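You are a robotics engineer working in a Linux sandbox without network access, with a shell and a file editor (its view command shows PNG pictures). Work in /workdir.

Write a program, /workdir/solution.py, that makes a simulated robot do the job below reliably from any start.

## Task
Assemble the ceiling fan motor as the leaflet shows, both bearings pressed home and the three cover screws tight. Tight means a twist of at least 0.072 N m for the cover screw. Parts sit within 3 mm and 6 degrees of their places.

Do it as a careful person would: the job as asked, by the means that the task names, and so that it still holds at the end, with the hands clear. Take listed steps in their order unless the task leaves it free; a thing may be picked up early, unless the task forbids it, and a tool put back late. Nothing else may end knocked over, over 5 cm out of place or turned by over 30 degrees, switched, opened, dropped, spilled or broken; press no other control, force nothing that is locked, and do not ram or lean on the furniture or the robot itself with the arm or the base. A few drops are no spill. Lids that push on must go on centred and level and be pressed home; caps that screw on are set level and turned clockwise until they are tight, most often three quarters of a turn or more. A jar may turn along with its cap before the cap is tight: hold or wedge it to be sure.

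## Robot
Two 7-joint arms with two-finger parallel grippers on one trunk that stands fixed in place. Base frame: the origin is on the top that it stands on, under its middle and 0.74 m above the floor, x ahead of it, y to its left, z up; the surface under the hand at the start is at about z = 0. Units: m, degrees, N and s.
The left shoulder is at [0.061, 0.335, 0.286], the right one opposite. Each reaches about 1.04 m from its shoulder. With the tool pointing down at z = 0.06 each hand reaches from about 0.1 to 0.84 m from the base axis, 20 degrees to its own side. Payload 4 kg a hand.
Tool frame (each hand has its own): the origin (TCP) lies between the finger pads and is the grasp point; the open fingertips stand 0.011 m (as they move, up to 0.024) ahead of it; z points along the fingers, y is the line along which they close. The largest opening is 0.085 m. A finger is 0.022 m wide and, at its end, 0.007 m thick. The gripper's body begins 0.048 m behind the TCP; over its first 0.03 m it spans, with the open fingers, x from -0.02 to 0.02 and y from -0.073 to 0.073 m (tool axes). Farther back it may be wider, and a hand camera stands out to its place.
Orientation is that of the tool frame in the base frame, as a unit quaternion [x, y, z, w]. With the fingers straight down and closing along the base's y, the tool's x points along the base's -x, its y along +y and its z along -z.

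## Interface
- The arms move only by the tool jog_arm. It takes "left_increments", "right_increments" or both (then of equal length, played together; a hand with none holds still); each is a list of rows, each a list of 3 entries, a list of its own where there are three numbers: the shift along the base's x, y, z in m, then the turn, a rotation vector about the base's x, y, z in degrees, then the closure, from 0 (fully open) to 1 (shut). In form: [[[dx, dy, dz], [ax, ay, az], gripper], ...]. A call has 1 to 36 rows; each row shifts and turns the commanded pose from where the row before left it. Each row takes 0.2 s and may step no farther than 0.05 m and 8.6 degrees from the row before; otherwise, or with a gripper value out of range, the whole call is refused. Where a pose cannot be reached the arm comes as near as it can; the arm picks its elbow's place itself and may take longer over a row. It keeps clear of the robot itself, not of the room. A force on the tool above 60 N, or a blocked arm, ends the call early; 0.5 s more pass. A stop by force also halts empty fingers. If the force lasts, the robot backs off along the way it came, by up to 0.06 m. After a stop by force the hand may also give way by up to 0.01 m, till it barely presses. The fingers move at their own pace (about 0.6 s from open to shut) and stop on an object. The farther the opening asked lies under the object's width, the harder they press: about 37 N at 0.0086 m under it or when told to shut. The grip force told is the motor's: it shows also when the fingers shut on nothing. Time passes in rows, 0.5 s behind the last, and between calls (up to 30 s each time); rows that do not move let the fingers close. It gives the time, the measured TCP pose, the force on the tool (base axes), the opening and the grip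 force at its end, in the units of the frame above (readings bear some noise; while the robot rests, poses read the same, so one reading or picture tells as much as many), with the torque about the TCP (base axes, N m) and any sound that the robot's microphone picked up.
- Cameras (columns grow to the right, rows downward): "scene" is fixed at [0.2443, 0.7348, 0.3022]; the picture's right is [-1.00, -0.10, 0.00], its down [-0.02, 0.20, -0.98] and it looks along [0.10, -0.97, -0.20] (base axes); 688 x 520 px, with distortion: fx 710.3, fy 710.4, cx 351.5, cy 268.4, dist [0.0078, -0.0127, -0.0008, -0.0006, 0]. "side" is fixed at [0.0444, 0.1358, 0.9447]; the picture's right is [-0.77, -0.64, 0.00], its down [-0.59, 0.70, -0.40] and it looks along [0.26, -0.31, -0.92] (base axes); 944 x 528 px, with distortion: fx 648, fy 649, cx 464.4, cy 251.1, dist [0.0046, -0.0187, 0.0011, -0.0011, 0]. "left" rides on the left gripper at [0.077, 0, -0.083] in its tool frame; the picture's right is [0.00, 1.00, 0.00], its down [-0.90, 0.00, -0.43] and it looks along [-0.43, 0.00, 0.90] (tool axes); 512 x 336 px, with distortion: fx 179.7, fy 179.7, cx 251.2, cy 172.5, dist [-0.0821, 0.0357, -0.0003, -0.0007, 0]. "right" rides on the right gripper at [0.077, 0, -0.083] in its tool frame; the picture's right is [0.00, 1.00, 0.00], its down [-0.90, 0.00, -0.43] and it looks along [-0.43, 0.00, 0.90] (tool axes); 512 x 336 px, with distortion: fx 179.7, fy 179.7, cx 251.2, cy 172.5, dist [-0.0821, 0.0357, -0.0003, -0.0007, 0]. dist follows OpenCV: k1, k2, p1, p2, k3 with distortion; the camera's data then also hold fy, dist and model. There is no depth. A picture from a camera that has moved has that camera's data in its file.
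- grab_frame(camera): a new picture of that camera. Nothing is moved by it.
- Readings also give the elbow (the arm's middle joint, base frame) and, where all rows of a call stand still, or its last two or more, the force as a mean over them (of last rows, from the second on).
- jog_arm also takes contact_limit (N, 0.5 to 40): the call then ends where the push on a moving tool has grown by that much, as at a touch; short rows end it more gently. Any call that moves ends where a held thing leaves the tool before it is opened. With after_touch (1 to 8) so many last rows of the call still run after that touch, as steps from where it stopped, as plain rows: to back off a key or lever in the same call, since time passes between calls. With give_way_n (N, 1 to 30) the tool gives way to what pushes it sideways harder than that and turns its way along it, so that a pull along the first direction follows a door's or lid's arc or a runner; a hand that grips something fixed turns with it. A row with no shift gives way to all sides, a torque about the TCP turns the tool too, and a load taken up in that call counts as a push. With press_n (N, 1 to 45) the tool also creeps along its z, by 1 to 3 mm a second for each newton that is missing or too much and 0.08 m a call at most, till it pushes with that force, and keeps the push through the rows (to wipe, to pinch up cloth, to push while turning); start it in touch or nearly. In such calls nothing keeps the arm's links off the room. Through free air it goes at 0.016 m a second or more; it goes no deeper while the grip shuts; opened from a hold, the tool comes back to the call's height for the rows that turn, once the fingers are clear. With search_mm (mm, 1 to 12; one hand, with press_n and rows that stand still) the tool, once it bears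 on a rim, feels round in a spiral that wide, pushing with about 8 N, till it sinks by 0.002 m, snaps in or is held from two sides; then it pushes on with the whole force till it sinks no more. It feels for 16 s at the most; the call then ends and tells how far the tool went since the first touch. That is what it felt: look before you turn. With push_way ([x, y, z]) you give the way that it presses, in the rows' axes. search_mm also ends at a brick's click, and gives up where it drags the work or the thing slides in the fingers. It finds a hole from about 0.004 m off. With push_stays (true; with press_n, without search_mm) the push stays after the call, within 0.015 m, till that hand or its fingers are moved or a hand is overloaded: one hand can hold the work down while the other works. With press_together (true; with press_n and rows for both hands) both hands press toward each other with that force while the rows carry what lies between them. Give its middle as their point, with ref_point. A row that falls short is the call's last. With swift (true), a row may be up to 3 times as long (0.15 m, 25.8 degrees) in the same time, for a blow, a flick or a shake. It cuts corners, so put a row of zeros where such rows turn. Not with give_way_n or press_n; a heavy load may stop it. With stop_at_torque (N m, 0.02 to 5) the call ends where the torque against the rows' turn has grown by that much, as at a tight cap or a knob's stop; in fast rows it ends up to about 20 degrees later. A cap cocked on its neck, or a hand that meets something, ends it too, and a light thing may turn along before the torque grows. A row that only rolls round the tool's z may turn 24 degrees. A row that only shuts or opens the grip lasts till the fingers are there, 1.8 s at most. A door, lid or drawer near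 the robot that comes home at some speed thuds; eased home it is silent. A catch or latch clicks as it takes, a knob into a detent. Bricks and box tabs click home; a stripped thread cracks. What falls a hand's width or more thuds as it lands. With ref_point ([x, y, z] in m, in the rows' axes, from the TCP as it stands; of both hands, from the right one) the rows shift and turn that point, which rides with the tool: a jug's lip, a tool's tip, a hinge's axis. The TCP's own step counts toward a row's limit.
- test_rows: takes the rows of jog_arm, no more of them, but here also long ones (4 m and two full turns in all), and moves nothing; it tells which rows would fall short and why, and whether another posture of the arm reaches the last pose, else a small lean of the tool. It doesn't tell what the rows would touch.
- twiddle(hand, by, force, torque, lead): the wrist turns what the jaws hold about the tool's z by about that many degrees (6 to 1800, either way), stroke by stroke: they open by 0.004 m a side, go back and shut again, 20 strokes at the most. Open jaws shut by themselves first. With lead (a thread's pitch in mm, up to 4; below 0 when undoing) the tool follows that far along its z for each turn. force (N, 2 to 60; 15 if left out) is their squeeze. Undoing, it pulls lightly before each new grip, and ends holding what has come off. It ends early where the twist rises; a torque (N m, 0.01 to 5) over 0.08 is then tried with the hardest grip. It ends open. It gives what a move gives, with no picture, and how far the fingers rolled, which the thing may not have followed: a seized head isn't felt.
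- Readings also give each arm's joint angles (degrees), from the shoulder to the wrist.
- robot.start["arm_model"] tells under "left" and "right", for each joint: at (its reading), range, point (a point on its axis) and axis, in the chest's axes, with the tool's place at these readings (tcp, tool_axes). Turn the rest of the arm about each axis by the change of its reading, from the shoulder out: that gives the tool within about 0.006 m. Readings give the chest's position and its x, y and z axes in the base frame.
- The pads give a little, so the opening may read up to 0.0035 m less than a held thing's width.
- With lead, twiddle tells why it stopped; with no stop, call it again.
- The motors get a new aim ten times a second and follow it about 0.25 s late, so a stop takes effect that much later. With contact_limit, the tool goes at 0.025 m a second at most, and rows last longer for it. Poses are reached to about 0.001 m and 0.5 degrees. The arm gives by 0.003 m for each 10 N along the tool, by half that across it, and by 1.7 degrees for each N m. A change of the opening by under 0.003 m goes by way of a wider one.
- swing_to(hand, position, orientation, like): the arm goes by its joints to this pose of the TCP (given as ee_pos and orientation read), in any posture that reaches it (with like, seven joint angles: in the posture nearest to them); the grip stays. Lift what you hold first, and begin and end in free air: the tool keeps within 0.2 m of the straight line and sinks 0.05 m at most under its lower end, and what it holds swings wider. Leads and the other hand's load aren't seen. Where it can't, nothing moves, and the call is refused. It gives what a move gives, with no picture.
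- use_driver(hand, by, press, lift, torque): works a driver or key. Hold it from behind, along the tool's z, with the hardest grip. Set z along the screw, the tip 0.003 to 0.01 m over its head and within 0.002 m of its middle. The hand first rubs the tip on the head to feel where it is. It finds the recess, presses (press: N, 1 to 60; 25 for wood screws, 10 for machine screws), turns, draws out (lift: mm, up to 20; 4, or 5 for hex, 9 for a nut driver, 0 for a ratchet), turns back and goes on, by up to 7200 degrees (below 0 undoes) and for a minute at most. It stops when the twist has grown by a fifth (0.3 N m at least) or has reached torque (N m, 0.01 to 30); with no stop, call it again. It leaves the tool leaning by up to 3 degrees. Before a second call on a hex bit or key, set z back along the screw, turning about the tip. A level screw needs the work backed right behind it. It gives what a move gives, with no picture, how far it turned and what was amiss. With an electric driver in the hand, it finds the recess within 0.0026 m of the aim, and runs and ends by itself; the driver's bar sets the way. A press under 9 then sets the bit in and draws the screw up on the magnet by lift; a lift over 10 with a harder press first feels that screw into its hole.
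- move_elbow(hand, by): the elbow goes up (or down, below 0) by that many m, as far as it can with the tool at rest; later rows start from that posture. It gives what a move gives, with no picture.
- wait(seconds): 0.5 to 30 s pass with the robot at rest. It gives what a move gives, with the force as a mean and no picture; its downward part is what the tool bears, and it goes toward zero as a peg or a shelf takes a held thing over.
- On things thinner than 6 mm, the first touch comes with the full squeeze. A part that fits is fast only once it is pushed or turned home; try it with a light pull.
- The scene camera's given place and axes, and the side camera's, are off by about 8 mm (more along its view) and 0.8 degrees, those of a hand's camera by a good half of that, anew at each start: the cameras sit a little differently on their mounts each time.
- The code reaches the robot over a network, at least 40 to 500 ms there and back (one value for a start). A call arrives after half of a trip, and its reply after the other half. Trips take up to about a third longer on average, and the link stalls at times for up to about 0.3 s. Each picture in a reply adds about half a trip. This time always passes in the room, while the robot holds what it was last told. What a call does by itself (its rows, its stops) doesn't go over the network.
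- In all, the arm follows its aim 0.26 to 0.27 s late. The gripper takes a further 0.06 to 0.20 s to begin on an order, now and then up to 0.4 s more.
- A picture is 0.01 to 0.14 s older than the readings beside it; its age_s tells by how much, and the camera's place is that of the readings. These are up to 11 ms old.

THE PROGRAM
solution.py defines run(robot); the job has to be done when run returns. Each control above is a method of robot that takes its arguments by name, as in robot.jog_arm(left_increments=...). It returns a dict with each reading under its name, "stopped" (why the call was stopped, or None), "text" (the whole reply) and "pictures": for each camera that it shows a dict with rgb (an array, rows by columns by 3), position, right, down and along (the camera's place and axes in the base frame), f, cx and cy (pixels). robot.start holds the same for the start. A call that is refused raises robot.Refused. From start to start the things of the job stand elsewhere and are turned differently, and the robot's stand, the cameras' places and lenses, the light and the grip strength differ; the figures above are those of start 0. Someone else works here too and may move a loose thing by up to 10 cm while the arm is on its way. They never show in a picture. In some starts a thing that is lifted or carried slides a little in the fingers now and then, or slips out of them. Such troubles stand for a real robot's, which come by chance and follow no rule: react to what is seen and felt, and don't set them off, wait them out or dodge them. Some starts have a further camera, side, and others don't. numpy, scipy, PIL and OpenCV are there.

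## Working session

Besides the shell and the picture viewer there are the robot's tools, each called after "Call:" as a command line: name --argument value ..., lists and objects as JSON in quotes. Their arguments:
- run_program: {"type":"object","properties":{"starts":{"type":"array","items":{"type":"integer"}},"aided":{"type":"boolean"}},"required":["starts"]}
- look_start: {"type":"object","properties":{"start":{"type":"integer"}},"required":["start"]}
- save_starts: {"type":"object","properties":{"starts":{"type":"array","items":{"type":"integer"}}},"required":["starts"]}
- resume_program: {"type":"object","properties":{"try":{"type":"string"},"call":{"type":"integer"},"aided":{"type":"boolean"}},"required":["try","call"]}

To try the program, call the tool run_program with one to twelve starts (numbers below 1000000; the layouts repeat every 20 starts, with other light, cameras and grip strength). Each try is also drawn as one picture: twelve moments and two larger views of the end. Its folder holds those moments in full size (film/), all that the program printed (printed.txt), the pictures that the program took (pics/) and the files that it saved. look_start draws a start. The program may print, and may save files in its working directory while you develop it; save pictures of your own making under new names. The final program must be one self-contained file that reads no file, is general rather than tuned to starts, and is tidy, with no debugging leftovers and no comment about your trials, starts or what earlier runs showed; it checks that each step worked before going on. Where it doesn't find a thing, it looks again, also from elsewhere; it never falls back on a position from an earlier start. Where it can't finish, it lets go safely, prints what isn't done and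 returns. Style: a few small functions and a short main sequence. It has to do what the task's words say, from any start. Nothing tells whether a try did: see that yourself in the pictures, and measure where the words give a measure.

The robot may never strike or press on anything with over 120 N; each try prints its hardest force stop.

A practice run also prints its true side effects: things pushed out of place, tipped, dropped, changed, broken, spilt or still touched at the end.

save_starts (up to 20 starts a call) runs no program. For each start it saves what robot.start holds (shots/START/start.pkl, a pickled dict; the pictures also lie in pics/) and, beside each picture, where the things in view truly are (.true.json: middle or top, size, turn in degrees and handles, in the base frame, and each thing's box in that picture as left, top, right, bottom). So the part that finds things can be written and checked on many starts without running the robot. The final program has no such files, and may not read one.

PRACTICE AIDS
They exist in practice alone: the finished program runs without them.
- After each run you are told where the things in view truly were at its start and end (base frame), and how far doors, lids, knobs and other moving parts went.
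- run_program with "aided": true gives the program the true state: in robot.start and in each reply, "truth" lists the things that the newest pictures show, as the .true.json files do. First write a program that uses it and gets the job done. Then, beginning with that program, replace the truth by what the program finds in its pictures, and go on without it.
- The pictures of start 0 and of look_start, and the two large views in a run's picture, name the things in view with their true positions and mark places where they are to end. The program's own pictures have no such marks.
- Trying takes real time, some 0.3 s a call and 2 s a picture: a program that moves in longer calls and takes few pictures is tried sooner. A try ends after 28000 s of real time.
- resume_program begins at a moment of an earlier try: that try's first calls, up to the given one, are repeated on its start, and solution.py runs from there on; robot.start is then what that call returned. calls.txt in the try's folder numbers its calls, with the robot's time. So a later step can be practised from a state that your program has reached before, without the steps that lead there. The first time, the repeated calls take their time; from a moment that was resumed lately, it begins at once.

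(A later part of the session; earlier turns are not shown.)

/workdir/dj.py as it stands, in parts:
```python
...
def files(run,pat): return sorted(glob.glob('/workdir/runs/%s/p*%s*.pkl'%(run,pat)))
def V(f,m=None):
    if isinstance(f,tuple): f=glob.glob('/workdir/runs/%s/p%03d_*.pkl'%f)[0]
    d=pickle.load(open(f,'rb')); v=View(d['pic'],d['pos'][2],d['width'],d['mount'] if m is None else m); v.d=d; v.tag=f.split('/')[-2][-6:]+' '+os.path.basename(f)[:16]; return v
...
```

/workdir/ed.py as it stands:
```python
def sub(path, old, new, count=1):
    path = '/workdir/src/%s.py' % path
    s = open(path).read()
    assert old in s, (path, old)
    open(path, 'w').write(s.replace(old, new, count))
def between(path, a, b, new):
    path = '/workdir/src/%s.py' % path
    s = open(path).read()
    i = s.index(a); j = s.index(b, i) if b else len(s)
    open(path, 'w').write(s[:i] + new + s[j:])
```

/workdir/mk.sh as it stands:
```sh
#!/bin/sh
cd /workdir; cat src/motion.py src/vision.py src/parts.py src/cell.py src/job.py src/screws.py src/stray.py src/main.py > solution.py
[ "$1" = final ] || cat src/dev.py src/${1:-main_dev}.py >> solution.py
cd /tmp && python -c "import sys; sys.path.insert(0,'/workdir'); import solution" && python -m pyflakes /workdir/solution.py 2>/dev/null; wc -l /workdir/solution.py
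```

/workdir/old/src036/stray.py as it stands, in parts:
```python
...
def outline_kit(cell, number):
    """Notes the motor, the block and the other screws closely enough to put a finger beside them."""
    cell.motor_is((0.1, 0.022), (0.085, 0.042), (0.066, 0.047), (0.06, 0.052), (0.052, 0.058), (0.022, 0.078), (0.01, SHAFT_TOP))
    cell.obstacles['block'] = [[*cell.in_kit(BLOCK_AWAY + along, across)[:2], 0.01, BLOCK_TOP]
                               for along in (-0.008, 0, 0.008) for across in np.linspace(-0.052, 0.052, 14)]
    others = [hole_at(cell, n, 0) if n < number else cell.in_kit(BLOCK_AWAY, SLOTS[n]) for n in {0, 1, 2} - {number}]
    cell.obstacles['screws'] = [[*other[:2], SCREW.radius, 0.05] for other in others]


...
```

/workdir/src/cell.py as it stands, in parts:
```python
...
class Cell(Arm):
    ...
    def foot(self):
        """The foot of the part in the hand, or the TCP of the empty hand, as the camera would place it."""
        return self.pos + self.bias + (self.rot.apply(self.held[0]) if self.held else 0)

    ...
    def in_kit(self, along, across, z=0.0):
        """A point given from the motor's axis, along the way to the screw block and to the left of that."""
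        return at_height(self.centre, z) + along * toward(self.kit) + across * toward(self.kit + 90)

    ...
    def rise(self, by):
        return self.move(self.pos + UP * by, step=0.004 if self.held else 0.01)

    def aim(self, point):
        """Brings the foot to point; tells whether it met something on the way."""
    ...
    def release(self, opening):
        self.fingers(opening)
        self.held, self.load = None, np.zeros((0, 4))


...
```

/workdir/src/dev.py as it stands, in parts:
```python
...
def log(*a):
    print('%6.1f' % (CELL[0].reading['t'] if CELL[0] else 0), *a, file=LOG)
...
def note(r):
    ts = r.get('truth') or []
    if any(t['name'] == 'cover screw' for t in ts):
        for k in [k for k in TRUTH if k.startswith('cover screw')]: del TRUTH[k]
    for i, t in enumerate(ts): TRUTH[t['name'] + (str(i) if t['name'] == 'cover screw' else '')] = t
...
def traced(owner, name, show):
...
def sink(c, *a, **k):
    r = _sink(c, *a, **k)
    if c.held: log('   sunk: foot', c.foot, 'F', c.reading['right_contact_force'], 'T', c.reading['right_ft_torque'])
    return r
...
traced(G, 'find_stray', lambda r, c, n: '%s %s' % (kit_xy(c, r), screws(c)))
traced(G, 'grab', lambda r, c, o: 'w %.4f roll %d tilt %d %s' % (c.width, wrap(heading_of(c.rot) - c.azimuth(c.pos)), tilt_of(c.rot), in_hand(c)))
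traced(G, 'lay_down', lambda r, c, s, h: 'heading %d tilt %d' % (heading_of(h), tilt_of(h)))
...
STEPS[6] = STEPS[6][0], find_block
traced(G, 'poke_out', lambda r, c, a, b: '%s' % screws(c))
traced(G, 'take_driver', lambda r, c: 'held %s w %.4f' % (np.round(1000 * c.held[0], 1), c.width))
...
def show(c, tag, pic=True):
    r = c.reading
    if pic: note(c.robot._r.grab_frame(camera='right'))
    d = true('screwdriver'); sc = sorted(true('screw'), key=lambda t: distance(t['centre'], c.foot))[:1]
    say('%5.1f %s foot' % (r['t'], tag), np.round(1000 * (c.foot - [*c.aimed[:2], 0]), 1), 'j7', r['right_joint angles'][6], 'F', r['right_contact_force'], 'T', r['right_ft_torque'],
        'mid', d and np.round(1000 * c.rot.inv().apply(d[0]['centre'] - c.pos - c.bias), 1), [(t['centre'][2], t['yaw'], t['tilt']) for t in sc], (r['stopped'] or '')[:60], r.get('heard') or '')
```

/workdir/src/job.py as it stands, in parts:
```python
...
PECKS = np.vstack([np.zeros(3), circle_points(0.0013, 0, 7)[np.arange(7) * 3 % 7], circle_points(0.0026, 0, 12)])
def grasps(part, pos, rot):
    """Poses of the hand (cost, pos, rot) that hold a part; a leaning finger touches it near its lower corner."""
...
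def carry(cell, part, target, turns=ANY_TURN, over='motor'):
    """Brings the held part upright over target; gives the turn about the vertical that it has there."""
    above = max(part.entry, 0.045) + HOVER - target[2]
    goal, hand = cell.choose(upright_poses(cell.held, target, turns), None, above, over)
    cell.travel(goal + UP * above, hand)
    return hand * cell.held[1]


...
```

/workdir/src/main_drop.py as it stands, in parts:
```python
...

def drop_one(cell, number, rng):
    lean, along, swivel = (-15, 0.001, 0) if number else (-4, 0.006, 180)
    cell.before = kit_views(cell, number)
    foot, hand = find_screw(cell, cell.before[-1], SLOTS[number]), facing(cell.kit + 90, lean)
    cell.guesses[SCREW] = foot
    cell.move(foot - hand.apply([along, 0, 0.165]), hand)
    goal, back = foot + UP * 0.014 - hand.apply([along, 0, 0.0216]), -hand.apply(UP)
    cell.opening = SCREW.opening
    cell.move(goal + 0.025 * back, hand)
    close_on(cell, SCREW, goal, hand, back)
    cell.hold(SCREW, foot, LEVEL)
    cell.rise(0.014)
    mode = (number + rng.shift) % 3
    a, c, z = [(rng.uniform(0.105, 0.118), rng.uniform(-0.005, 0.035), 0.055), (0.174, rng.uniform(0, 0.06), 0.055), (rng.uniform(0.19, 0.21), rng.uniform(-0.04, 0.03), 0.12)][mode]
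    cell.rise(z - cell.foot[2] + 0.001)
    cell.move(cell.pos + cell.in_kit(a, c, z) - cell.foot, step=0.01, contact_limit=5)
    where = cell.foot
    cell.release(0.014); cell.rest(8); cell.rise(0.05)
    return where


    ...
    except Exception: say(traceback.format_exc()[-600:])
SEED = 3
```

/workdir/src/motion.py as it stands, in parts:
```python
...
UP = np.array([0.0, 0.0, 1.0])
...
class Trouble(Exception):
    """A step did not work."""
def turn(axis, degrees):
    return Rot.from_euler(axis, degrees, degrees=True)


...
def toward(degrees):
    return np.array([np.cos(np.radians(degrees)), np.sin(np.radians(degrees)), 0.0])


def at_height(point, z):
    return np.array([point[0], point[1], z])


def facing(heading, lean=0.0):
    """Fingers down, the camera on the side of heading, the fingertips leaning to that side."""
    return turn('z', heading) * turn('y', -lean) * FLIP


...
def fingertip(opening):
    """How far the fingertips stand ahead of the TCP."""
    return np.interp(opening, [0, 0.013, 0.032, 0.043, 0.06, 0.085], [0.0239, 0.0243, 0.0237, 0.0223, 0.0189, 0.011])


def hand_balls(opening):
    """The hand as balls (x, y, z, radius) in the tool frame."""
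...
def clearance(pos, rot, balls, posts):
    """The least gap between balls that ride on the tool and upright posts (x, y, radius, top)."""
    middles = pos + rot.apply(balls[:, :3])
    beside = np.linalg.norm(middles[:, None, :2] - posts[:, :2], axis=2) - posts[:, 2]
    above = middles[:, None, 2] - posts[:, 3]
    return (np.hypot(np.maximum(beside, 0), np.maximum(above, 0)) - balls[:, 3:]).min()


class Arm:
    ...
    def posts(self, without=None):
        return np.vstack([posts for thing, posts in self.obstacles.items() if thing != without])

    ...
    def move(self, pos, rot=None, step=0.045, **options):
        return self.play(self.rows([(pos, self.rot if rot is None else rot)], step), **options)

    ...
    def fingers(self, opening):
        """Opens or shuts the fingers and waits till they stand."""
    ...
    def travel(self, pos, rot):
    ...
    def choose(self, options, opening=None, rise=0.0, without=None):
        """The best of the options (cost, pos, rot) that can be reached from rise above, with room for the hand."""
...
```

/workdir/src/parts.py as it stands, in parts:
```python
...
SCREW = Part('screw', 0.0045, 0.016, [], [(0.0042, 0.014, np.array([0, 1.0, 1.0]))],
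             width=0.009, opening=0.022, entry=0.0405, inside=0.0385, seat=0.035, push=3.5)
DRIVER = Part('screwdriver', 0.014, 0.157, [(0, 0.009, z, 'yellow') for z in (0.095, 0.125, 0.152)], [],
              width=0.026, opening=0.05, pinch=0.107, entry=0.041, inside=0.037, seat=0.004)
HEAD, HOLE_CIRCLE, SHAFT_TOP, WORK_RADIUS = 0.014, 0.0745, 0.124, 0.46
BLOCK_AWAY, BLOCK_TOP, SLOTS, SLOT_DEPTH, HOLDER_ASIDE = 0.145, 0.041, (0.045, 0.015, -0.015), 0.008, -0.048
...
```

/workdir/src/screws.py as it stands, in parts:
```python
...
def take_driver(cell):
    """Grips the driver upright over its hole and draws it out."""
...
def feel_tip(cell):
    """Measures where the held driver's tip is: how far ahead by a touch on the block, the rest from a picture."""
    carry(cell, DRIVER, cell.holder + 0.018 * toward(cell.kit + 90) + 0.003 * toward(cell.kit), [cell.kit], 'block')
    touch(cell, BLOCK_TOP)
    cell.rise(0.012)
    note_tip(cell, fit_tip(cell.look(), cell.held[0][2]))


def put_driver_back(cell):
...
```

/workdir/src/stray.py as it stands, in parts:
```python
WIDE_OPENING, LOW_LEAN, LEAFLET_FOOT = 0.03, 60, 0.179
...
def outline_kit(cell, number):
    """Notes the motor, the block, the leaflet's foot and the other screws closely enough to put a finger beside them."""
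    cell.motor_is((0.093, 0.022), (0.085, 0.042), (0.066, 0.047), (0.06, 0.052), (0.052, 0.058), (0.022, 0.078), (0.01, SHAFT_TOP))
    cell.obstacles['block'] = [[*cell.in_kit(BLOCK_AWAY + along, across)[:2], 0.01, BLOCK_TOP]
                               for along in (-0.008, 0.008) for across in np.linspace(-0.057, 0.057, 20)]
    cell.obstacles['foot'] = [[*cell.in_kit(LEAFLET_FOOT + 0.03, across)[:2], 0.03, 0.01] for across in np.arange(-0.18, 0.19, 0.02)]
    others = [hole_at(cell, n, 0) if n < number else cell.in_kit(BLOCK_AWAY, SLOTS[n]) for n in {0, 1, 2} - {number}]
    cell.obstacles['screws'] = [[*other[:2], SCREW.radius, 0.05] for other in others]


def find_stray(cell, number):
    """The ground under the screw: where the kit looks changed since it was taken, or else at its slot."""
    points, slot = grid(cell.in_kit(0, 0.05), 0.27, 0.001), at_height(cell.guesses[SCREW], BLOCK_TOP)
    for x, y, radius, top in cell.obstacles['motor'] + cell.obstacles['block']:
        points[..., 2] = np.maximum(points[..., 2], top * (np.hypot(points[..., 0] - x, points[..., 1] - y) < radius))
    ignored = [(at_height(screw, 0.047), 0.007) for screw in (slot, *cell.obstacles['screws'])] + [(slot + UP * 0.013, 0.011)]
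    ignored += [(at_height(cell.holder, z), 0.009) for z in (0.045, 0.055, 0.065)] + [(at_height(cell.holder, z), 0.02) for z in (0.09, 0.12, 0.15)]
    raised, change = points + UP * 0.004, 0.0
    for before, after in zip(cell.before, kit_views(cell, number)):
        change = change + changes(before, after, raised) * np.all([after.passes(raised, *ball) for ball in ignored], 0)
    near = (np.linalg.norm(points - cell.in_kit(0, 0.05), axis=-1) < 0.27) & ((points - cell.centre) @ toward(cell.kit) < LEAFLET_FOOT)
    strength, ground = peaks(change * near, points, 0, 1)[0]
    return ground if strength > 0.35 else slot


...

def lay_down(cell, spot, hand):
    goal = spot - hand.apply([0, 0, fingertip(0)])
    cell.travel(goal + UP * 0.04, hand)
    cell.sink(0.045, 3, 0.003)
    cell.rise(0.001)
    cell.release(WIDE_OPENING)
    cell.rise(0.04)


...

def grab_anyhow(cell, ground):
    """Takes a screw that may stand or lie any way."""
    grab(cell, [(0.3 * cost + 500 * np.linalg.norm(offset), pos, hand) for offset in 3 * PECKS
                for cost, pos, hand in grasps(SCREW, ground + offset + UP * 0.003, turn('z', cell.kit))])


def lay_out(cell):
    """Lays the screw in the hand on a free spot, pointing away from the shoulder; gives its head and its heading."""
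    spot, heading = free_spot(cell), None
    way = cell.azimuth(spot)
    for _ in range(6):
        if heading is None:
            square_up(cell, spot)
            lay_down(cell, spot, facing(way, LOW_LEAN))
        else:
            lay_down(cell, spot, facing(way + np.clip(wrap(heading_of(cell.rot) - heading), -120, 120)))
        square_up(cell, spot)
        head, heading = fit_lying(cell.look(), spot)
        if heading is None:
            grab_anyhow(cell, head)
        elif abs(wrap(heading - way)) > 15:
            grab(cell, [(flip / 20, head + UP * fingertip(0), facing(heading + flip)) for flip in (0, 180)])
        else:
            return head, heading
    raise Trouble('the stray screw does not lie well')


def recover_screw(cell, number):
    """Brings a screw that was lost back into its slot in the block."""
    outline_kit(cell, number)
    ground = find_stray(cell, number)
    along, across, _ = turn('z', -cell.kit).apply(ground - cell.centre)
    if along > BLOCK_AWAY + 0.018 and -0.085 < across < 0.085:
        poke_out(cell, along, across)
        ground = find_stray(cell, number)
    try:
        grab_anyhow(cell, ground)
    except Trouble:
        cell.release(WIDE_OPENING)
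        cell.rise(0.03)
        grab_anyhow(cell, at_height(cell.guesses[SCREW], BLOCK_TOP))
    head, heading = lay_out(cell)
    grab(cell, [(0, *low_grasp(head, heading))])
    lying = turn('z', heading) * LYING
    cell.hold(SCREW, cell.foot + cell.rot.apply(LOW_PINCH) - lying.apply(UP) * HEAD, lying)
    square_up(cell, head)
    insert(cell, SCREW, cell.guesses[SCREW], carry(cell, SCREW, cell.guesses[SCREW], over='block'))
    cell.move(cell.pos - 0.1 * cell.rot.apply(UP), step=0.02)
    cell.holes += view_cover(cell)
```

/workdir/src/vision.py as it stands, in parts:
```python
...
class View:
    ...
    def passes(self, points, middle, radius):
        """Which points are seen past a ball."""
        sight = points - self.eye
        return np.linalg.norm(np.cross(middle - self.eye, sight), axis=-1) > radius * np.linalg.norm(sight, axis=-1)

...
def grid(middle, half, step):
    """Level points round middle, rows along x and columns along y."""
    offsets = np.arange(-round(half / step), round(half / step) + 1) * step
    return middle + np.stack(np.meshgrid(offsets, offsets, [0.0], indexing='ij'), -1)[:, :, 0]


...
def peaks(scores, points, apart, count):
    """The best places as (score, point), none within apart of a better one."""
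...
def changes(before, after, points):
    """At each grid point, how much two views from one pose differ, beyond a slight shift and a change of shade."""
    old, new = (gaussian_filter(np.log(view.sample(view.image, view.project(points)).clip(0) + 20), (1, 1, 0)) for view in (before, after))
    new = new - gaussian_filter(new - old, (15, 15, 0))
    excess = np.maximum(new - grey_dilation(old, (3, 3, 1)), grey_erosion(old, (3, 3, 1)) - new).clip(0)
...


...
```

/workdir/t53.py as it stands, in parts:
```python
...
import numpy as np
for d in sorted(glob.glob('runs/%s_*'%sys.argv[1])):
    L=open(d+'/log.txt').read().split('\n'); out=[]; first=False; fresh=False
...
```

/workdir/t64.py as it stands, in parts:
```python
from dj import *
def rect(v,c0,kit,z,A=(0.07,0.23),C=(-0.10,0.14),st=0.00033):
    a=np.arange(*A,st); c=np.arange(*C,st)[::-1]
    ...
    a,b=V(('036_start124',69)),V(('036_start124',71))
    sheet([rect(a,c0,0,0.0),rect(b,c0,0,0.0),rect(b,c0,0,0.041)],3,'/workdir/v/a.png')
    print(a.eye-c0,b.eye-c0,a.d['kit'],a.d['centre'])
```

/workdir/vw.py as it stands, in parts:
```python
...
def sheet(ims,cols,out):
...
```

```bash
cd /workdir && for s in 124 103 122 0 129 8; do echo "== $s"; sed -n '/DROP/,$p' runs/037_start$s/log.txt | grep -E "^ *[0-9.]+ (DROP|poke_out|find_stray|grab |recover_screw done|#[0-9]+ (move/poke|move/aim/grab))" | sed 's/array//g; s/  */ /g; s/ T \[[^]]*\]//; s/TROUBLE the fingers did not get the stray screw/X/' | cut -c1-150 | head -19; done
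```

```text
== 124
 224.3 DROP [174, 29, 54]
 242.2 find_stray [167, 17, 0] [([170, 23, 5], 63), ([145, 15, 41], 0), ([145, -14, 41], 0)]
 328.9 poke_out [([175, 114, 4], 77), ([145, 15, 41], 0), ([145, -14, 41], 0)]
 344.2 find_stray [175, 114, 0] [([175, 114, 4], 77), ([145, 15, 41], 0), ([145, -14, 41], 0)]
 371.5 grab X w 0.0
 397.4 grab X w 0.0
 422.3 find_stray [178, 116, 0] [([178, 125, 4], 78), ([145, 15, 41], 0), ([145, -14, 41], 0)]
 451.6 grab w 0.0041 roll -38 tilt 38 [(([-1.6, -5.2, 27.7]), 84)]
 493.8 grab w 0.0088 roll 83 tilt 0 [(([ 7.2, 0.7, 20.5]), 82)]
 532.4 grab w 0.0091 roll 3 tilt 59 [(([-5.3, 0.3, 26.7]), 80)]
 564.1 recover_screw done
 667.8 DROP [198, 7, 120]
 685.6 find_stray [145, 14, 41] [([-74, 1, 43], 0), ([176, 18, 4], 78), ([145, -14, 41], 0)]
 709.2 grab X w 0.0001
 733.4 grab X w 0.0001
 756.9 find_stray [175, 16, 0] [([-74, 1, 43], 0), ([176, 18, 4], 78), ([145, -14, 41], 0)]
 844.4 poke_out [([-74, 1, 43], 0), ([179, 106, 4], 78), ([145, -14, 41], 0)]
 859.4 find_stray [178, 106, 0] [([-74, 1, 43], 0), ([179, 106, 4], 78), ([145, -14, 41], 0)]
 880.1 grab X w 0.0
== 103
 200.2 DROP [174, 24, 54]
 218.2 find_stray [174, 21, 0] [([174, 25, 8], 0), ([145, 15, 41], 0), ([145, -13, 41], 0)]
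 303.6 poke_out [([175, 110, 3], 78), ([145, 15, 41], 0), ([145, -13, 41], 0)]
 318.0 find_stray [175, 110, 0] [([175, 110, 3], 78), ([145, 15, 41], 0), ([145, -13, 41], 0)]
 344.5 grab X w 0.0003
 370.1 grab X w 0.0
 393.1 find_stray [175, 110, 0] [([176, 110, 3], 78), ([145, 15, 41], 0), ([145, -13, 41], 0)]
 417.8 grab X w 0.0
 441.0 grab X w 0.0
 463.8 find_stray [177, 101, 0] [([176, 101, 4], 77), ([145, 15, 41], 0), ([145, -13, 41], 0)]
 486.3 grab X w 0.0
 510.6 grab X w 0.0002
== 122
 214.2 DROP [110, -4, 54]
 231.6 find_stray [109, -5, 0] [([110, -3, 8], 0), ([144, 14, 41], 0), ([144, -15, 41], 0)]
 259.8 grab w 0.0088 roll 6 tilt 7 [(([-2.7, -0. , 18. ]), 2)]
 301.9 grab w 0.0087 roll 12 tilt 59 [(([-5.2, 0.1, 27.2]), 85)]
 367.7 recover_screw done
 457.0 DROP [173, 17, 53]
 474.9 find_stray [173, 17, 0] [([-73, 1, 44], 0), ([173, 18, 8], 0), ([144, -15, 41], 0)]
 553.2 poke_out [([-73, 1, 44], 0), ([174, 103, 4], 78), ([144, -15, 41], 0)]
 568.0 find_stray [175, 99, 0] [([-73, 1, 44], 0), ([174, 103, 4], 78), ([144, -15, 41], 0)]
 591.8 grab X w 0.0
 616.6 grab X w 0.0001
 642.0 find_stray [177, 100, 0] [([-73, 1, 44], 0), ([174, 103, 4], 78), ([144, -15, 41], 0)]
 665.6 grab X w 0.0
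 689.3 grab X w 0.0
 713.1 find_stray [177, 100, 0] [([-73, 1, 44], 0), ([174, 103, 4], 78), ([144, -15, 41], 0)]
 736.1 grab X w 0.0003
 761.4 grab X w 0.0002
== 0
 214.9 DROP [110, 5, 54]
 232.5 find_stray [111, 2, 0] [([110, 5, 8], 0), ([146, 14, 41], 0), ([146, -15, 41], 0)]
 259.6 grab w 0.0090 roll -32 tilt 7 [(([ 1. , -0.4, 17.2]), 10)]
 300.9 grab w 0.0093 roll 15 tilt 0 [(([ 6. , 1.2, 21.1]), 77)]
 337.3 grab w 0.0086 roll -4 tilt 59 [(([-6. , 0.1, 26.1]), 78)]
 370.5 recover_screw done
 465.2 DROP [172, 54, 54]
 482.6 find_stray [146, 15, 41] [([-72, -2, 43], 0), ([176, 42, 4], 78), ([147, -15, 41], 0)]
 506.6 grab X w 0.0001
 531.1 grab X w 0.0001
 554.4 find_stray [176, 43, 0] [([-72, -2, 43], 0), ([176, 42, 4], 78), ([147, -15, 41], 0)]
 636.5 poke_out [([-72, -2, 43], 0), ([178, 114, 4], 78), ([147, -15, 41], 0)]
 651.3 find_stray [176, 108, 0] [([-72, -2, 43], 0), ([178, 114, 4], 78), ([147, -15, 41], 0)]
 676.0 grab X w 0.0001
 702.8 grab X w 0.0
 726.2 find_stray [177, 107, 0] [([-72, -2, 43], 0), ([178, 114, 4], 78), ([147, -15, 41], 0)]
 750.0 grab X w 0.0
 776.3 grab X w 0.0001
== 129
 233.8 DROP [113, 32, 54]
 252.9 find_stray [116, 28, 0] [([113, 31, 8], 0), ([142, 13, 41], 0), ([142, -15, 41], 0)]
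 282.4 grab w 0.0087 roll 29 tilt 7 [(([ 0.9, 1. , 19.3]), 1)]
 330.6 grab w 0.0088 roll -1 tilt 59 [(([-5.9, 0.6, 26.2]), 77)]
 396.6 recover_screw done
 505.4 DROP [173, 4, 54]
 524.6 find_stray [173, -8, 0] [([-74, 0, 43], 0), ([176, -5, 4], 77), ([142, -15, 41], 0)]
 621.5 poke_out [([162, 108, 4], 78), ([142, -15, 41], 0)]
 637.9 find_stray [167, 104, 0] [([-74, 0, 43], 0), ([162, 108, 4], 78), ([142, -15, 41], 0)]
 664.7 grab X w 0.0001
 692.3 grab X w 0.0
 717.9 find_stray [164, 100, 0] [([-74, 0, 43], 0), ([166, 100, 3], 78), ([142, -15, 41], 0)]
 745.8 grab X w 0.0
 775.2 grab X w 0.0001
 801.0 find_stray [168, 105, 0] [([-74, 0, 43], 0), ([165, 108, 4], 78), ([142, -15, 41], 0)]
 828.2 grab X w 0.0
 857.4 grab X w 0.0
== 8
 215.9 DROP [172, 8, 54]
 234.2 find_stray [174, 7, 0] [([174, 9, 8], 0), ([145, 15, 41], 0), ([145, -14, 41], 0)]
 322.2 poke_out [([170, 77, 3], 78), ([145, 15, 41], 0), ([145, -14, 41], 0)]
 337.4 find_stray [170, 75, 0] [([170, 77, 3], 78), ([145, 15, 41], 0), ([145, -14, 41], 0)]
 361.8 grab X w 0.0
 391.7 grab X w 0.0002
 416.9 find_stray [170, 75, 0] [([170, 77, 3], 78), ([145, 15, 41], 0), ([145, -14, 41], 0)]
 500.6 poke_out [([176, 105, 4], 78), ([145, 15, 41], 0), ([145, -14, 41], 0)]
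 515.7 find_stray [178, 100, 0] [([176, 105, 4], 78), ([145, 15, 41], 0), ([145, -14, 41], 0)]
 544.0 grab w 0.0039 roll -7 tilt 30 [(([-4.5, 4.3, 26.4]), 82)]
 587.9 grab w 0.0088 roll -80 tilt 0 [(([ 6.1, -1. , 20.9]), 80)]
 625.5 grab w 0.0090 roll 4 tilt 59 [(([-5. , 0.4, 27.6]), 83)]
 661.2 recover_screw done
 763.0 DROP [199, 19, 118]
 781.4 find_stray [144, 14, 41] [([-73, 0, 43], 0), ([171, 20, 8], 34), ([145, -14, 41], 0)]
 808.0 grab X w 0.0
 830.7 grab X w 0.0001
 857.1 find_stray [54, -78, 0] [([-73, 0, 43], 0), ([171, 20, 8], 34), ([145, -14, 41], 0)]
 884.0 grab X w 0.0
```

```bash
cd /workdir && cat > t68.py <<'E'
from t64 import *
ims=[]
for run in ('037_start124','037_start0','037_start8'):
    fs=files(run,'kit_views')
    bef=[i for i,f in enumerate(fs) if 'drop_one' in f]
    i=bef[3]; B=[V(f) for f in fs[i:i+3]]; A=[V(f) for f in fs[i+3:i+6]]
    c0=A[0].d['centre']; kit=A[0].d['kit']
    P=grid(c0+0.145*toward(kit)+UP*0.004,0.1,0.001)
    ch=[changes(b,a,P) for b,a in zip(B,A)]
    s=[t for k,t in A[2].d['all'].items() if 'cover screw' in k and t['centre'][2]<0.02][0]['centre']
    m=np.linalg.norm((P-s)[...,:2],axis=-1)<0.012
    print(run,[round(float((c*m).max()),2) for c in ch], [np.round(1000*(peaks(c*m,P,0,1)[0][1]-c0)) for c in ch])
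    ims+= [rect(v,c0,kit,0.004,(0.11,0.21),(-0.05,0.09),0.0004) for v in (B[2],A[2])]
sheet(ims,6,'/workdir/v/a.png')
E
python t68.py
```

```text
037_start124 [0.03, 0.02, 0.31] [array([168.,  26.,   4.]), array([171.,  22.,   4.]), array([176.,  17.,   4.])]
037_start0 [0.18, 0.01, 0.32] [array([166.,  36.,   4.]), array([173.,  52.,   4.]), array([176.,  42.,   4.])]
037_start8 [0.2, 0.02, 0.2] [array([161.,  26.,   4.]), array([180.,  14.,   4.]), array([172.,  13.,   4.])]
```

View /workdir/v/a.png

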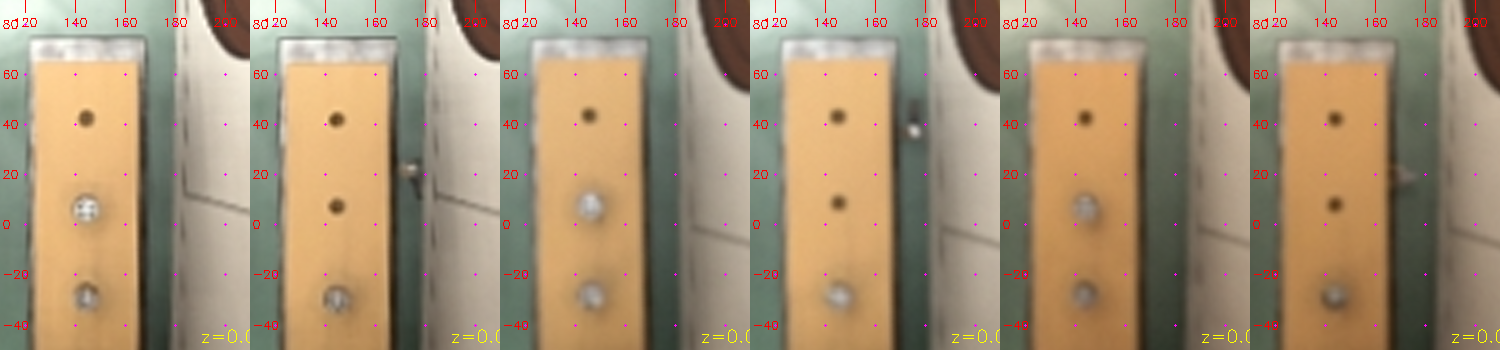

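```bash
cd /workdir && cat > t69.py <<'E'
from dj import *
import re
for d in sorted(glob.glob('runs/%s_*'%sys.argv[1])):
    run=d[5:]; fs=files(run,'kit_views'); B=None; last=None
    for i in range(0,len(fs)-2,3):
        if 'find_stray' not in fs[i]: B=[V(f) for f in fs[i:i+3]]; last=None; continue
        A=[V(f) for f in fs[i:i+3]]
        c0=A[0].d['centre']; kit=A[0].d['kit']; K=lambda a,c,z=0: c0+a*toward(kit)+c*toward(kit+90)+UP*z
        S=[np.array(t['centre']) for k,t in A[2].d['all'].items() if 'cover screw' in k]
        S0=[np.array(t['centre']) for k,t in B[2].d['all'].items() if 'cover screw' in k]
        stray=[s for s in S if min(np.linalg.norm(s-q) for q in S0)>0.004]
        P=grid(K(0,0.05),0.27,0.001); R=turn('z',-kit).apply((P-c0).reshape(-1,3)).reshape(P.shape); r=np.hypot(R[...,0],R[...,1])
        for rad,top in ((0.093, 0.022), (0.085, 0.042), (0.066, 0.047), (0.06, 0.052), (0.052, 0.058), (0.022, 0.078), (0.01, SHAFT_TOP)): P[...,2]=np.maximum(P[...,2],top*(r<rad))
        P[...,2]=np.maximum(P[...,2],0.041*((abs(R[...,0]-0.145)<0.018)&(abs(R[...,1])<0.067)))
        ign=[(at_height(s,0.047),0.007) for s in S0]+[(at_height(s,0.054),0.011) for s in S0 if min(np.linalg.norm(s-q) for q in S)>0.004]
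        ign+=[(K(0.145,-0.048,z),0.009) for z in (0.045,0.055,0.065)]+[(K(0.145,-0.048,z),0.02) for z in (0.09,0.12,0.15)]
        Q=P+UP*0.004; ch=[changes(b,a,Q)*np.all([a.passes(Q,*ball) for ball in ign],0) for b,a in zip(B,A)]
        near=(np.linalg.norm(P-K(0,0.05),axis=-1)<0.27)&(R[...,0]<0.18); tot=sum(ch)*near
        m=np.linalg.norm((P-stray[0])[...,:2],axis=-1)<0.02 if stray else np.zeros(near.shape,bool)
        groove=R[...,0]>0.163
        w=lambda M:'%.2f %s'%((tot*M).max(),np.int32(1000*R[np.unravel_index((tot*M).argmax(),M.shape)][:2]))
        print(run,'true',stray and np.int32(1000*turn('z',-kit).apply(stray[0]-c0)),'%.2f'%(tot*m).max(),'| other',w(~m&~groove),'| groove',w(~m&groove))
E
python t69.py 037
```

```text
037_start0 true [110   5   8] 0.98 | other 0.25 [-106 -177] | groove 0.25 [172  25]
037_start0 true [176  42   4] 0.33 | other 0.18 [139  11] | groove 0.22 [170 -11]
037_start0 true [176  42   4] 0.37 | other 0.24 [  1 102] | groove 0.22 [170 -10]
037_start0 true [178 114   4] 1.22 | other 0.46 [-2 -4] | groove 0.57 [ 171 -101]
037_start0 true [178 114   4] 1.19 | other 0.20 [140  20] | groove 0.55 [ 172 -101]
037_start103 true [174  25   8] 0.41 | other 0.18 [145  37] | groove 0.06 [168 -22]
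037_start103 true [175 110   3] 1.42 | other 0.35 [-201  -90] | groove 0.21 [167  24]
037_start103 true [176 110   3] 1.55 | other 0.19 [145  37] | groove 0.31 [179  78]
037_start103 true [176 101   4] 1.37 | other 0.18 [161  66] | groove 0.49 [179 121]
037_start122 true [110  -3   8] 1.18 | other 0.20 [139  50] | groove 0.21 [165  25]
037_start122 true [173  18   8] 0.62 | other 0.23 [143   6] | groove 0.20 [166  -8]
037_start122 true [174 103   4] 1.18 | other 0.28 [ 62 -46] | groove 0.22 [166  -8]
037_start122 true [174 103   4] 1.05 | other 0.42 [ 54 -81] | groove 0.23 [166  -8]
037_start122 true [174 103   4] 1.12 | other 0.50 [ 54 -81] | groove 0.25 [166  -8]
037_start124 true [170  23   5] 0.59 | other 0.24 [138  48] | groove 0.11 [167  60]
037_start124 true [175 114   4] 1.29 | other 0.21 [143  37] | groove 0.26 [168  23]
037_start124 true [178 125   4] 1.83 | other 0.36 [161  11] | groove 0.94 [179  80]
037_start124 true [176  18   4] 0.32 | other 0.21 [139  20] | groove 0.27 [168 -10]
037_start124 true [176  18   4] 0.40 | other 0.21 [139  20] | groove 0.27 [168 -11]
037_start124 true [179 106   4] 1.43 | other 0.22 [ 32 -67] | groove 0.24 [167 -12]
037_start124 true [179 106   4] 1.57 | other 0.19 [142   7] | groove 0.23 [168 -11]
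037_start129 true [113  31   8] 1.36 | other 0.30 [138  50] | groove 0.33 [167  25]
037_start129 true [176  -5   4] 1.07 | other 0.23 [138  20] | groove 0.13 [169  21]
037_start129 true [162 108   4] 1.00 | other 0.39 [-172  130] | groove 0.27 [168  -9]
037_start129 true [166 100   3] 1.20 | other 0.39 [  9 -23] | groove 0.28 [165 -10]
037_start129 true [165 108   4] 1.13 | other 0.44 [ 11 -22] | groove 0.23 [168  -9]
037_start8 true [174   9   8] 0.38 | other 0.20 [  5 -24] | groove 0.13 [167 -43]
037_start8 true [170  77   3] 0.81 | other 0.30 [ 52 -56] | groove 0.28 [166  22]
037_start8 true [170  77   3] 0.91 | other 0.35 [-178 -149] | groove 0.64 [179 103]
037_start8 true [176 105   4] 1.22 | other 0.26 [-122  144] | groove 0.61 [179  85]
037_start8 true [171  20   8] 0.23 | other 0.24 [-112  131] | groove 0.16 [166 -10]
037_start8 true [171  20   8] 0.17 | other 0.41 [ 54 -78] | groove 0.21 [167  -9]
037_start8 true [171  20   8] 0.24 | other 0.44 [ 54 -78] | groove 0.20 [166 -11]
```

```bash
cd /workdir && python t69.py 031 | cut -c5-
```

```text
start0 true [-40 102   7] 0.47 | other 0.19 [-163   80] | groove 0.27 [170  21]
start0 true [  75 -137    3] 0.43 | other 0.21 [140  18] | groove 0.27 [170 -12]
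start0 true [  75 -137    3] 0.45 | other 0.23 [140  18] | groove 0.31 [169 -13]
start0 true [  75 -137    3] 0.38 | other 0.24 [140  18] | groove 0.29 [169 -12]
start12 true [] 0.00 | other 0.14 [-188  133] | groove 0.09 [172  65]
start12 true [144  25  47] 0.81 | other 0.30 [-224  -33] | groove 0.38 [166  52]
start12 true [155   0  43] 1.43 | other 0.27 [162 -18] | groove 0.93 [172  13]
start12 true [149   0  43] 1.58 | other 0.29 [-222  -33] | groove 0.84 [166  13]
start12 true [148   0  43] 1.51 | other 0.36 [162  15] | groove 0.64 [166  14]
start18 true [-97  44   2] 1.03 | other 0.26 [144  37] | groove 0.14 [167  25]
start18 true [143  21  47] 0.52 | other 0.15 [162  47] | groove 0.44 [172  -8]
start18 true [145 -11  47] 0.33 | other 0.21 [ 38 -55] | groove 0.26 [173 -43]
start2 true [-223  -25    3] 1.62 | other 0.23 [139  47] | groove 0.31 [166  21]
start2 true [-223  -25    3] 1.77 | other 0.26 [139  47] | groove 0.34 [166  21]
start2 true [-223  -25    3] 1.60 | other 0.25 [139  47] | groove 0.31 [166  21]
start26 true [-74   2  43] 1.05 | other 0.89 [-98  22] | groove 0.31 [172  18]
start26 true [ 32 -65  43] 2.26 | other 0.68 [ 11 -94] | groove 0.29 [170 -17]
start26 true [144  -2  48] 1.27 | other 0.21 [162  20] | groove 0.38 [176 -40]
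start26 true [] 0.00 | other 0.33 [ 45 -54] | groove 0.09 [174 -58]
start3 true [-74 -13  45] 1.14 | other 0.83 [-109  -30] | groove 0.16 [165  26]
start3 true [146  30  48] 0.81 | other 0.24 [-184  -67] | groove 0.44 [173   1]
start3 true [146  -7  48] 0.65 | other 0.21 [-221   10] | groove 0.43 [172 -40]
start31 true [145  39  42] 1.28 | other 0.20 [36 66] | groove 0.62 [170   7]
start31 true [155  30  43] 1.83 | other 0.32 [143   5] | groove 0.81 [172  49]
start31 true [108  33   2] 1.19 | other 0.24 [141  -8] | groove 0.25 [168 -43]
start35 true [146  49  47] 0.22 | other 0.33 [  89 -194] | groove 0.27 [166  21]
start35 true [144  16  47] 0.10 | other 0.23 [  87 -196] | groove 0.08 [168 -10]
start35 true [90 47  7] 1.41 | other 0.46 [-197   31] | groove 0.28 [170 -44]
start35 true [] 0.00 | other 0.17 [-203   46] | groove 0.20 [167 -52]
start35 true [152 -14  42] 0.59 | other 0.30 [  91 -196] | groove 0.17 [168 -52]
start7 true [-108   51    3] 1.89 | other 0.48 [-78  27] | groove 0.57 [167  21]
start7 true [144  16  47] 0.44 | other 0.30 [ 14 -22] | groove 0.59 [166 -13]
start7 true [143  -2  47] 1.32 | other 0.22 [135 -21] | groove 0.70 [166 -47]
start8 true [104  72   3] 1.04 | other 0.24 [138  46] | groove 0.29 [166  21]
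start8 true [145   8  42] 0.77 | other 0.29 [ 62 -46] | groove 0.39 [167 -29]
start8 true [136  13  43] 1.45 | other 0.50 [ 48 -56] | groove 0.45 [165 -12]
start8 true [104  33   7] 0.98 | other 0.23 [ 66 -61] | groove 0.25 [166 -46]
start8 true [144 -21  42] 0.56 | other 0.25 [160  62] | groove 0.67 [ 179 -133]
start8 true [ 37 -65  49] 0.89 | other 1.14 [18 -7] | groove 0.63 [179 178]
```

```bash
cd /workdir && grep -B6 "poke_out \[" runs/037_start124/log.txt | head -3 | cut -c1-150; sed -n '/find_stray \[167/,/poke_out \[/p' runs/037_start124/log.txt | cut -c1-170 | head -30; sed -n '/find_stray \[175, 114/,/grab TROUBLE/p' runs/037_start124/log.txt | cut -c1-170 | head;  sed -n '/find_stray \[174, 7/,/poke_out \[/p' runs/037_start8/log.txt | grep "sunk\|poke" | cut -c1-200 | head
```

```text
 308.8 #194 p032_feel_tip_put_driver_back_poke_out_recove
 308.8 feel_tip held [  1.   -0.6 129.6] w 0.0257 true mid [array([-0. ,  0.3, 52.6])]
 315.5 aim miss [0.3 0.4 0.1]
 242.2 find_stray [167, 17, 0] [([170, 23, 5], 63), ([145, 15, 41], 0), ([145, -14, 41], 0)]
 255.2 aim miss [-0.2  0.3 -0.2]
 259.8 aim miss [ 0.  -0.9 -0.5]
 262.2 close_on screwdriver miss [ 0.  -0.8 -0.4] w 0.0258 grip 22.6
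 266.7 take_driver held [  0.5  -1.6 130.5] w 0.0258
 267.8 #175 move/sink/sink contac=3 [0.5087, -0.1102, 0.1706] F [0.4, 0.4, 0.5] T [-0.02, 0.0, 0.02] w 0.0258 row 23: touch {}
 273.0    sunk: foot [ 0.5078 -0.1102  0.0401] F [0.4, 0.4, 0.5] T [-0.02, 0.0, 0.02]
 273.0 touch -1.2
 275.5 #178 p031_feel_tip_poke_out_recover_screw_set_scre
 275.5 feel_tip held [  1.   -0.1 129.3] w 0.0258 true mid [array([ 1. ,  0.3, 51.7])]
 283.5 aim miss [-0.3  0.6 -0.4]
 283.5 #186 move/sink/sink contac=3 [0.5285, -0.0812, 0.1335] F [0.2, -0.5, 0.5] T [0.01, 0.02, -0.01] w 0.0258 row 12: touch {}
 286.9    sunk: foot [ 0.5287 -0.0816  0.0042] F [0.2, -0.5, 0.5] T [0.01, 0.02, -0.01]
 301.4 #191 move/sink/sink contac=3 [0.5078, -0.1109, 0.1709] F [-0.9, -0.4, 0.5] T [0.01, 0.05, 0.0] w 0.0257 row 21: touch {}
 306.3    sunk: foot [ 0.5072 -0.1113  0.0416] F [-0.9, -0.4, 0.5] T [0.01, 0.05, 0.0]
 306.3 touch 0.3
 308.8 #194 p032_feel_tip_put_driver_back_poke_out_recove
 308.8 feel_tip held [  1.   -0.6 129.6] w 0.0257 true mid [array([-0. ,  0.3, 52.6])]
 315.5 aim miss [0.3 0.4 0.1]
 315.5 #202 move/sink/sink contac=3.5 [0.5049, -0.1284, 0.1349] F [0.6, -1.2, 0.6] T [-0.1, -0.05, 0.0] w 0.0257 row 29: touch {}
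 322.0    sunk: foot [ 0.5046 -0.1289  0.0053] F [0.6, -1.2, 0.6] T [-0.1, -0.05, 0.0]
 324.2 insert screwdriver
 328.9 poke_out [([175, 114, 4], 77), ([145, 15, 41], 0), ([145, -14, 41], 0)]
 344.2 find_stray [175, 114, 0] [([175, 114, 4], 77), ([145, 15, 41], 0), ([145, -14, 41], 0)]
 359.0 aim miss [-0.2 -0.6  1. ]
 365.3 aim miss [-0.8  0.9  0.1]
 365.3 #229 move/sink/sink contac=3 [0.5181, 0.0402, 0.0253] F [0.1, 0.5, 1.1] T [-0.04, 0.0, -0.01] w 0.0295 row 11: touch {}
 371.5 grab TROUBLE the fingers did not get the stray screw w 0.0
 264.9    sunk: foot [ 0.5065 -0.4113  0.0399] F [0.2, -0.1, 1.1] T [-0.02, -0.01, 0.01]
 267.5 #170 p030_feel_tip_poke_out_recover_screw_set_scre
 278.1    sunk: foot [ 0.534  -0.3921  0.002 ] F [-0.2, -0.7, 0.7] T [0.0, 0.01, -0.01]
 299.5    sunk: foot [ 0.5063 -0.4111  0.0414] F [-0.5, 0.6, 0.0] T [-0.09, 0.06, 0.04]
 302.0 #187 p031_feel_tip_put_driver_back_poke_out_recove
 315.5    sunk: foot [ 0.5039 -0.4295  0.0054] F [0.0, -0.3, -0.9] T [-0.02, 0.0, 0.0]
 322.2 poke_out [([170, 77, 3], 78), ([145, 15, 41], 0), ([145, -14, 41], 0)]
```

```bash
cd /workdir && python - <<'E'
from ed import *
between('stray', "    cell.obstacles['foot']", "    others = ", "")
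sub('stray', "Notes the motor, the block, the leaflet's foot and the other screws", "Notes the motor, the block and the other screws")
between('stray', "    near = (np.linalg", "def lay_down", '''    along, across = ((points - cell.centre) @ toward(cell.kit + angle) for angle in (0, 90))
    in_reach = (np.hypot(along, across - 0.05) < 0.27) & (along < np.where(abs(across) > 0.095, LEAFLET_FOOT, BLOCK_AWAY + 0.018))
    strength, ground = peaks(change * in_reach, points, 0, 1)[0]
    return ground if strength > 0.35 else slot


def sweep_gap(cell):
    """Pushes what may lie behind the block, out of the fingers' reach, to the cleared side with the tip of the screwdriver."""
    take_driver(cell)
    feel_tip(cell)
    for behind, height in ((0.024, 0.005), (0.028, 0.002), (0.032, 0.002)):
        start = cell.in_kit(BLOCK_AWAY + behind, -0.12, 0.045)
        carry(cell, DRIVER, start, [cell.kit], 'leaflet')
        cell.aim(start)
        if cell.sink(cell.foot[2] - height, 3, 0.004):
            cell.rise(0.0015)
        cell.move(cell.pos + 0.24 * toward(cell.kit + 90), step=0.004, contact_limit=5)
        cell.rise(0.07)
    put_driver_back(cell)


def grab(cell, options, slide=0.0):
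    """Sets the fingertips on the ground, slides them on by slide along the kit, closes on a stray screw and lifts it."""
    goal, hand = cell.choose(options, WIDE_OPENING, 0.05)
    if clearance(goal + UP * 0.008, hand, hand_balls(WIDE_OPENING), cell.posts()) < -0.004:
        raise Trouble('there is no room for the hand at the stray screw')
    cell.opening = WIDE_OPENING
    cell.travel(goal + UP * 0.05, hand)
    cell.aim(goal + UP * 0.008)
    cell.sink(0.02, 3)
    cell.rise(0.001)
    if slide:
        cell.move(cell.pos + slide * toward(cell.kit), step=0.002, contact_limit=5)
    cell.fingers(0)
    if not 0.003 < cell.width < 0.018 or cell.move(cell.pos + UP * 0.045, step=0.004, contact_limit=5):
        raise Trouble('the fingers did not get the stray screw')


''')
between('stray', "def grab_anyhow", "def lay_out", '''def grab_anyhow(cell, ground):
    """Takes a screw that may stand or lie any way; at the leaflet's foot the fingers come down short of it."""
    slide = (ground - cell.centre) @ toward(cell.kit) - LEAFLET_FOOT + 0.022
    if slide > 0 and not ground[2]:
        short = ground - slide * toward(cell.kit) + UP * fingertip(0)
        grab(cell, [(0, short, facing(cell.kit + flip)) for flip in (0, 180)], slide - 0.004)
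    else:
        grab(cell, [(0.3 * cost + 500 * np.linalg.norm(offset), pos, hand) for offset in 3 * PECKS
                    for cost, pos, hand in grasps(SCREW, ground + offset + UP * 0.003, turn('z', cell.kit))])


def take_stray(cell, number):
    """Takes the screw where it is seen, or else at its slot; failing both, clears the gap in which it would not show."""
    for ground in (find_stray(cell, number), at_height(cell.guesses[SCREW], BLOCK_TOP)):
        with suppress(Trouble):
            return grab_anyhow(cell, ground)
        cell.release(WIDE_OPENING)
        cell.rise(0.05)
    sweep_gap(cell)
    grab_anyhow(cell, find_stray(cell, number))


''')
between('stray', "    ground = find_stray(cell, number)\n    along", "    head, heading = lay_out", "    take_stray(cell, number)\n")
sub('dev', "traced(G, 'poke_out', lambda r, c, a, b:", "traced(G, 'sweep_gap', lambda r, c:")
sub('dev', "traced(G, 'grab', lambda r, c, o: ", "traced(G, 'grab', lambda r, c, *o: ")
sub('main_drop', "    mode = (number + rng.shift) % 3", "    mode = [1, 2, 1, 0, 2][number + rng.shift]")
sub('main_drop', "SEED = 3", "SEED = 4")
E
sed -n '/^def recover_screw/,$p' src/stray.py; ./mk.sh main_drop
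cat > rs.sh <<'E'
#!/bin/bash
for s in ${@:2}; do echo "== $s"; sed -n '/DROP/,$p' runs/$1_start$s/log.txt | grep -E "^ *[0-9.]+ (DROP|sweep_gap|find_stray|grab |recover_screw done|>>>|#[0-9]+ (move/sweep|move/aim/grab|move/grab|.*passed its))" | sed 's/array//g; s/  */ /g; s/ T \[[^]]*\]//; s/TROUBLE the fingers did not get the stray screw/X/; s/(\[14[2-7], -\?1[3-6], 41\], 0),\? \?//g; s/(\[-7[2-5], -\?[0-3], 4[34]\], 0), //' | cut -c1-130 | head -${N:-30}; done
E
```

```text
def recover_screw(cell, number):
    """Brings a screw that was lost back into its slot in the block."""
    outline_kit(cell, number)
    take_stray(cell, number)
    head, heading = lay_out(cell)
    grab(cell, [(0, *low_grasp(head, heading))])
    lying = turn('z', heading) * LYING
    cell.hold(SCREW, cell.foot + cell.rot.apply(LOW_PINCH) - lying.apply(UP) * HEAD, lying)
    square_up(cell, head)
    insert(cell, SCREW, cell.guesses[SCREW], carry(cell, SCREW, cell.guesses[SCREW], over='block'))
    cell.move(cell.pos - 0.1 * cell.rot.apply(UP), step=0.02)
    cell.holes += view_cover(cell)
1638 /workdir/solution.py
```

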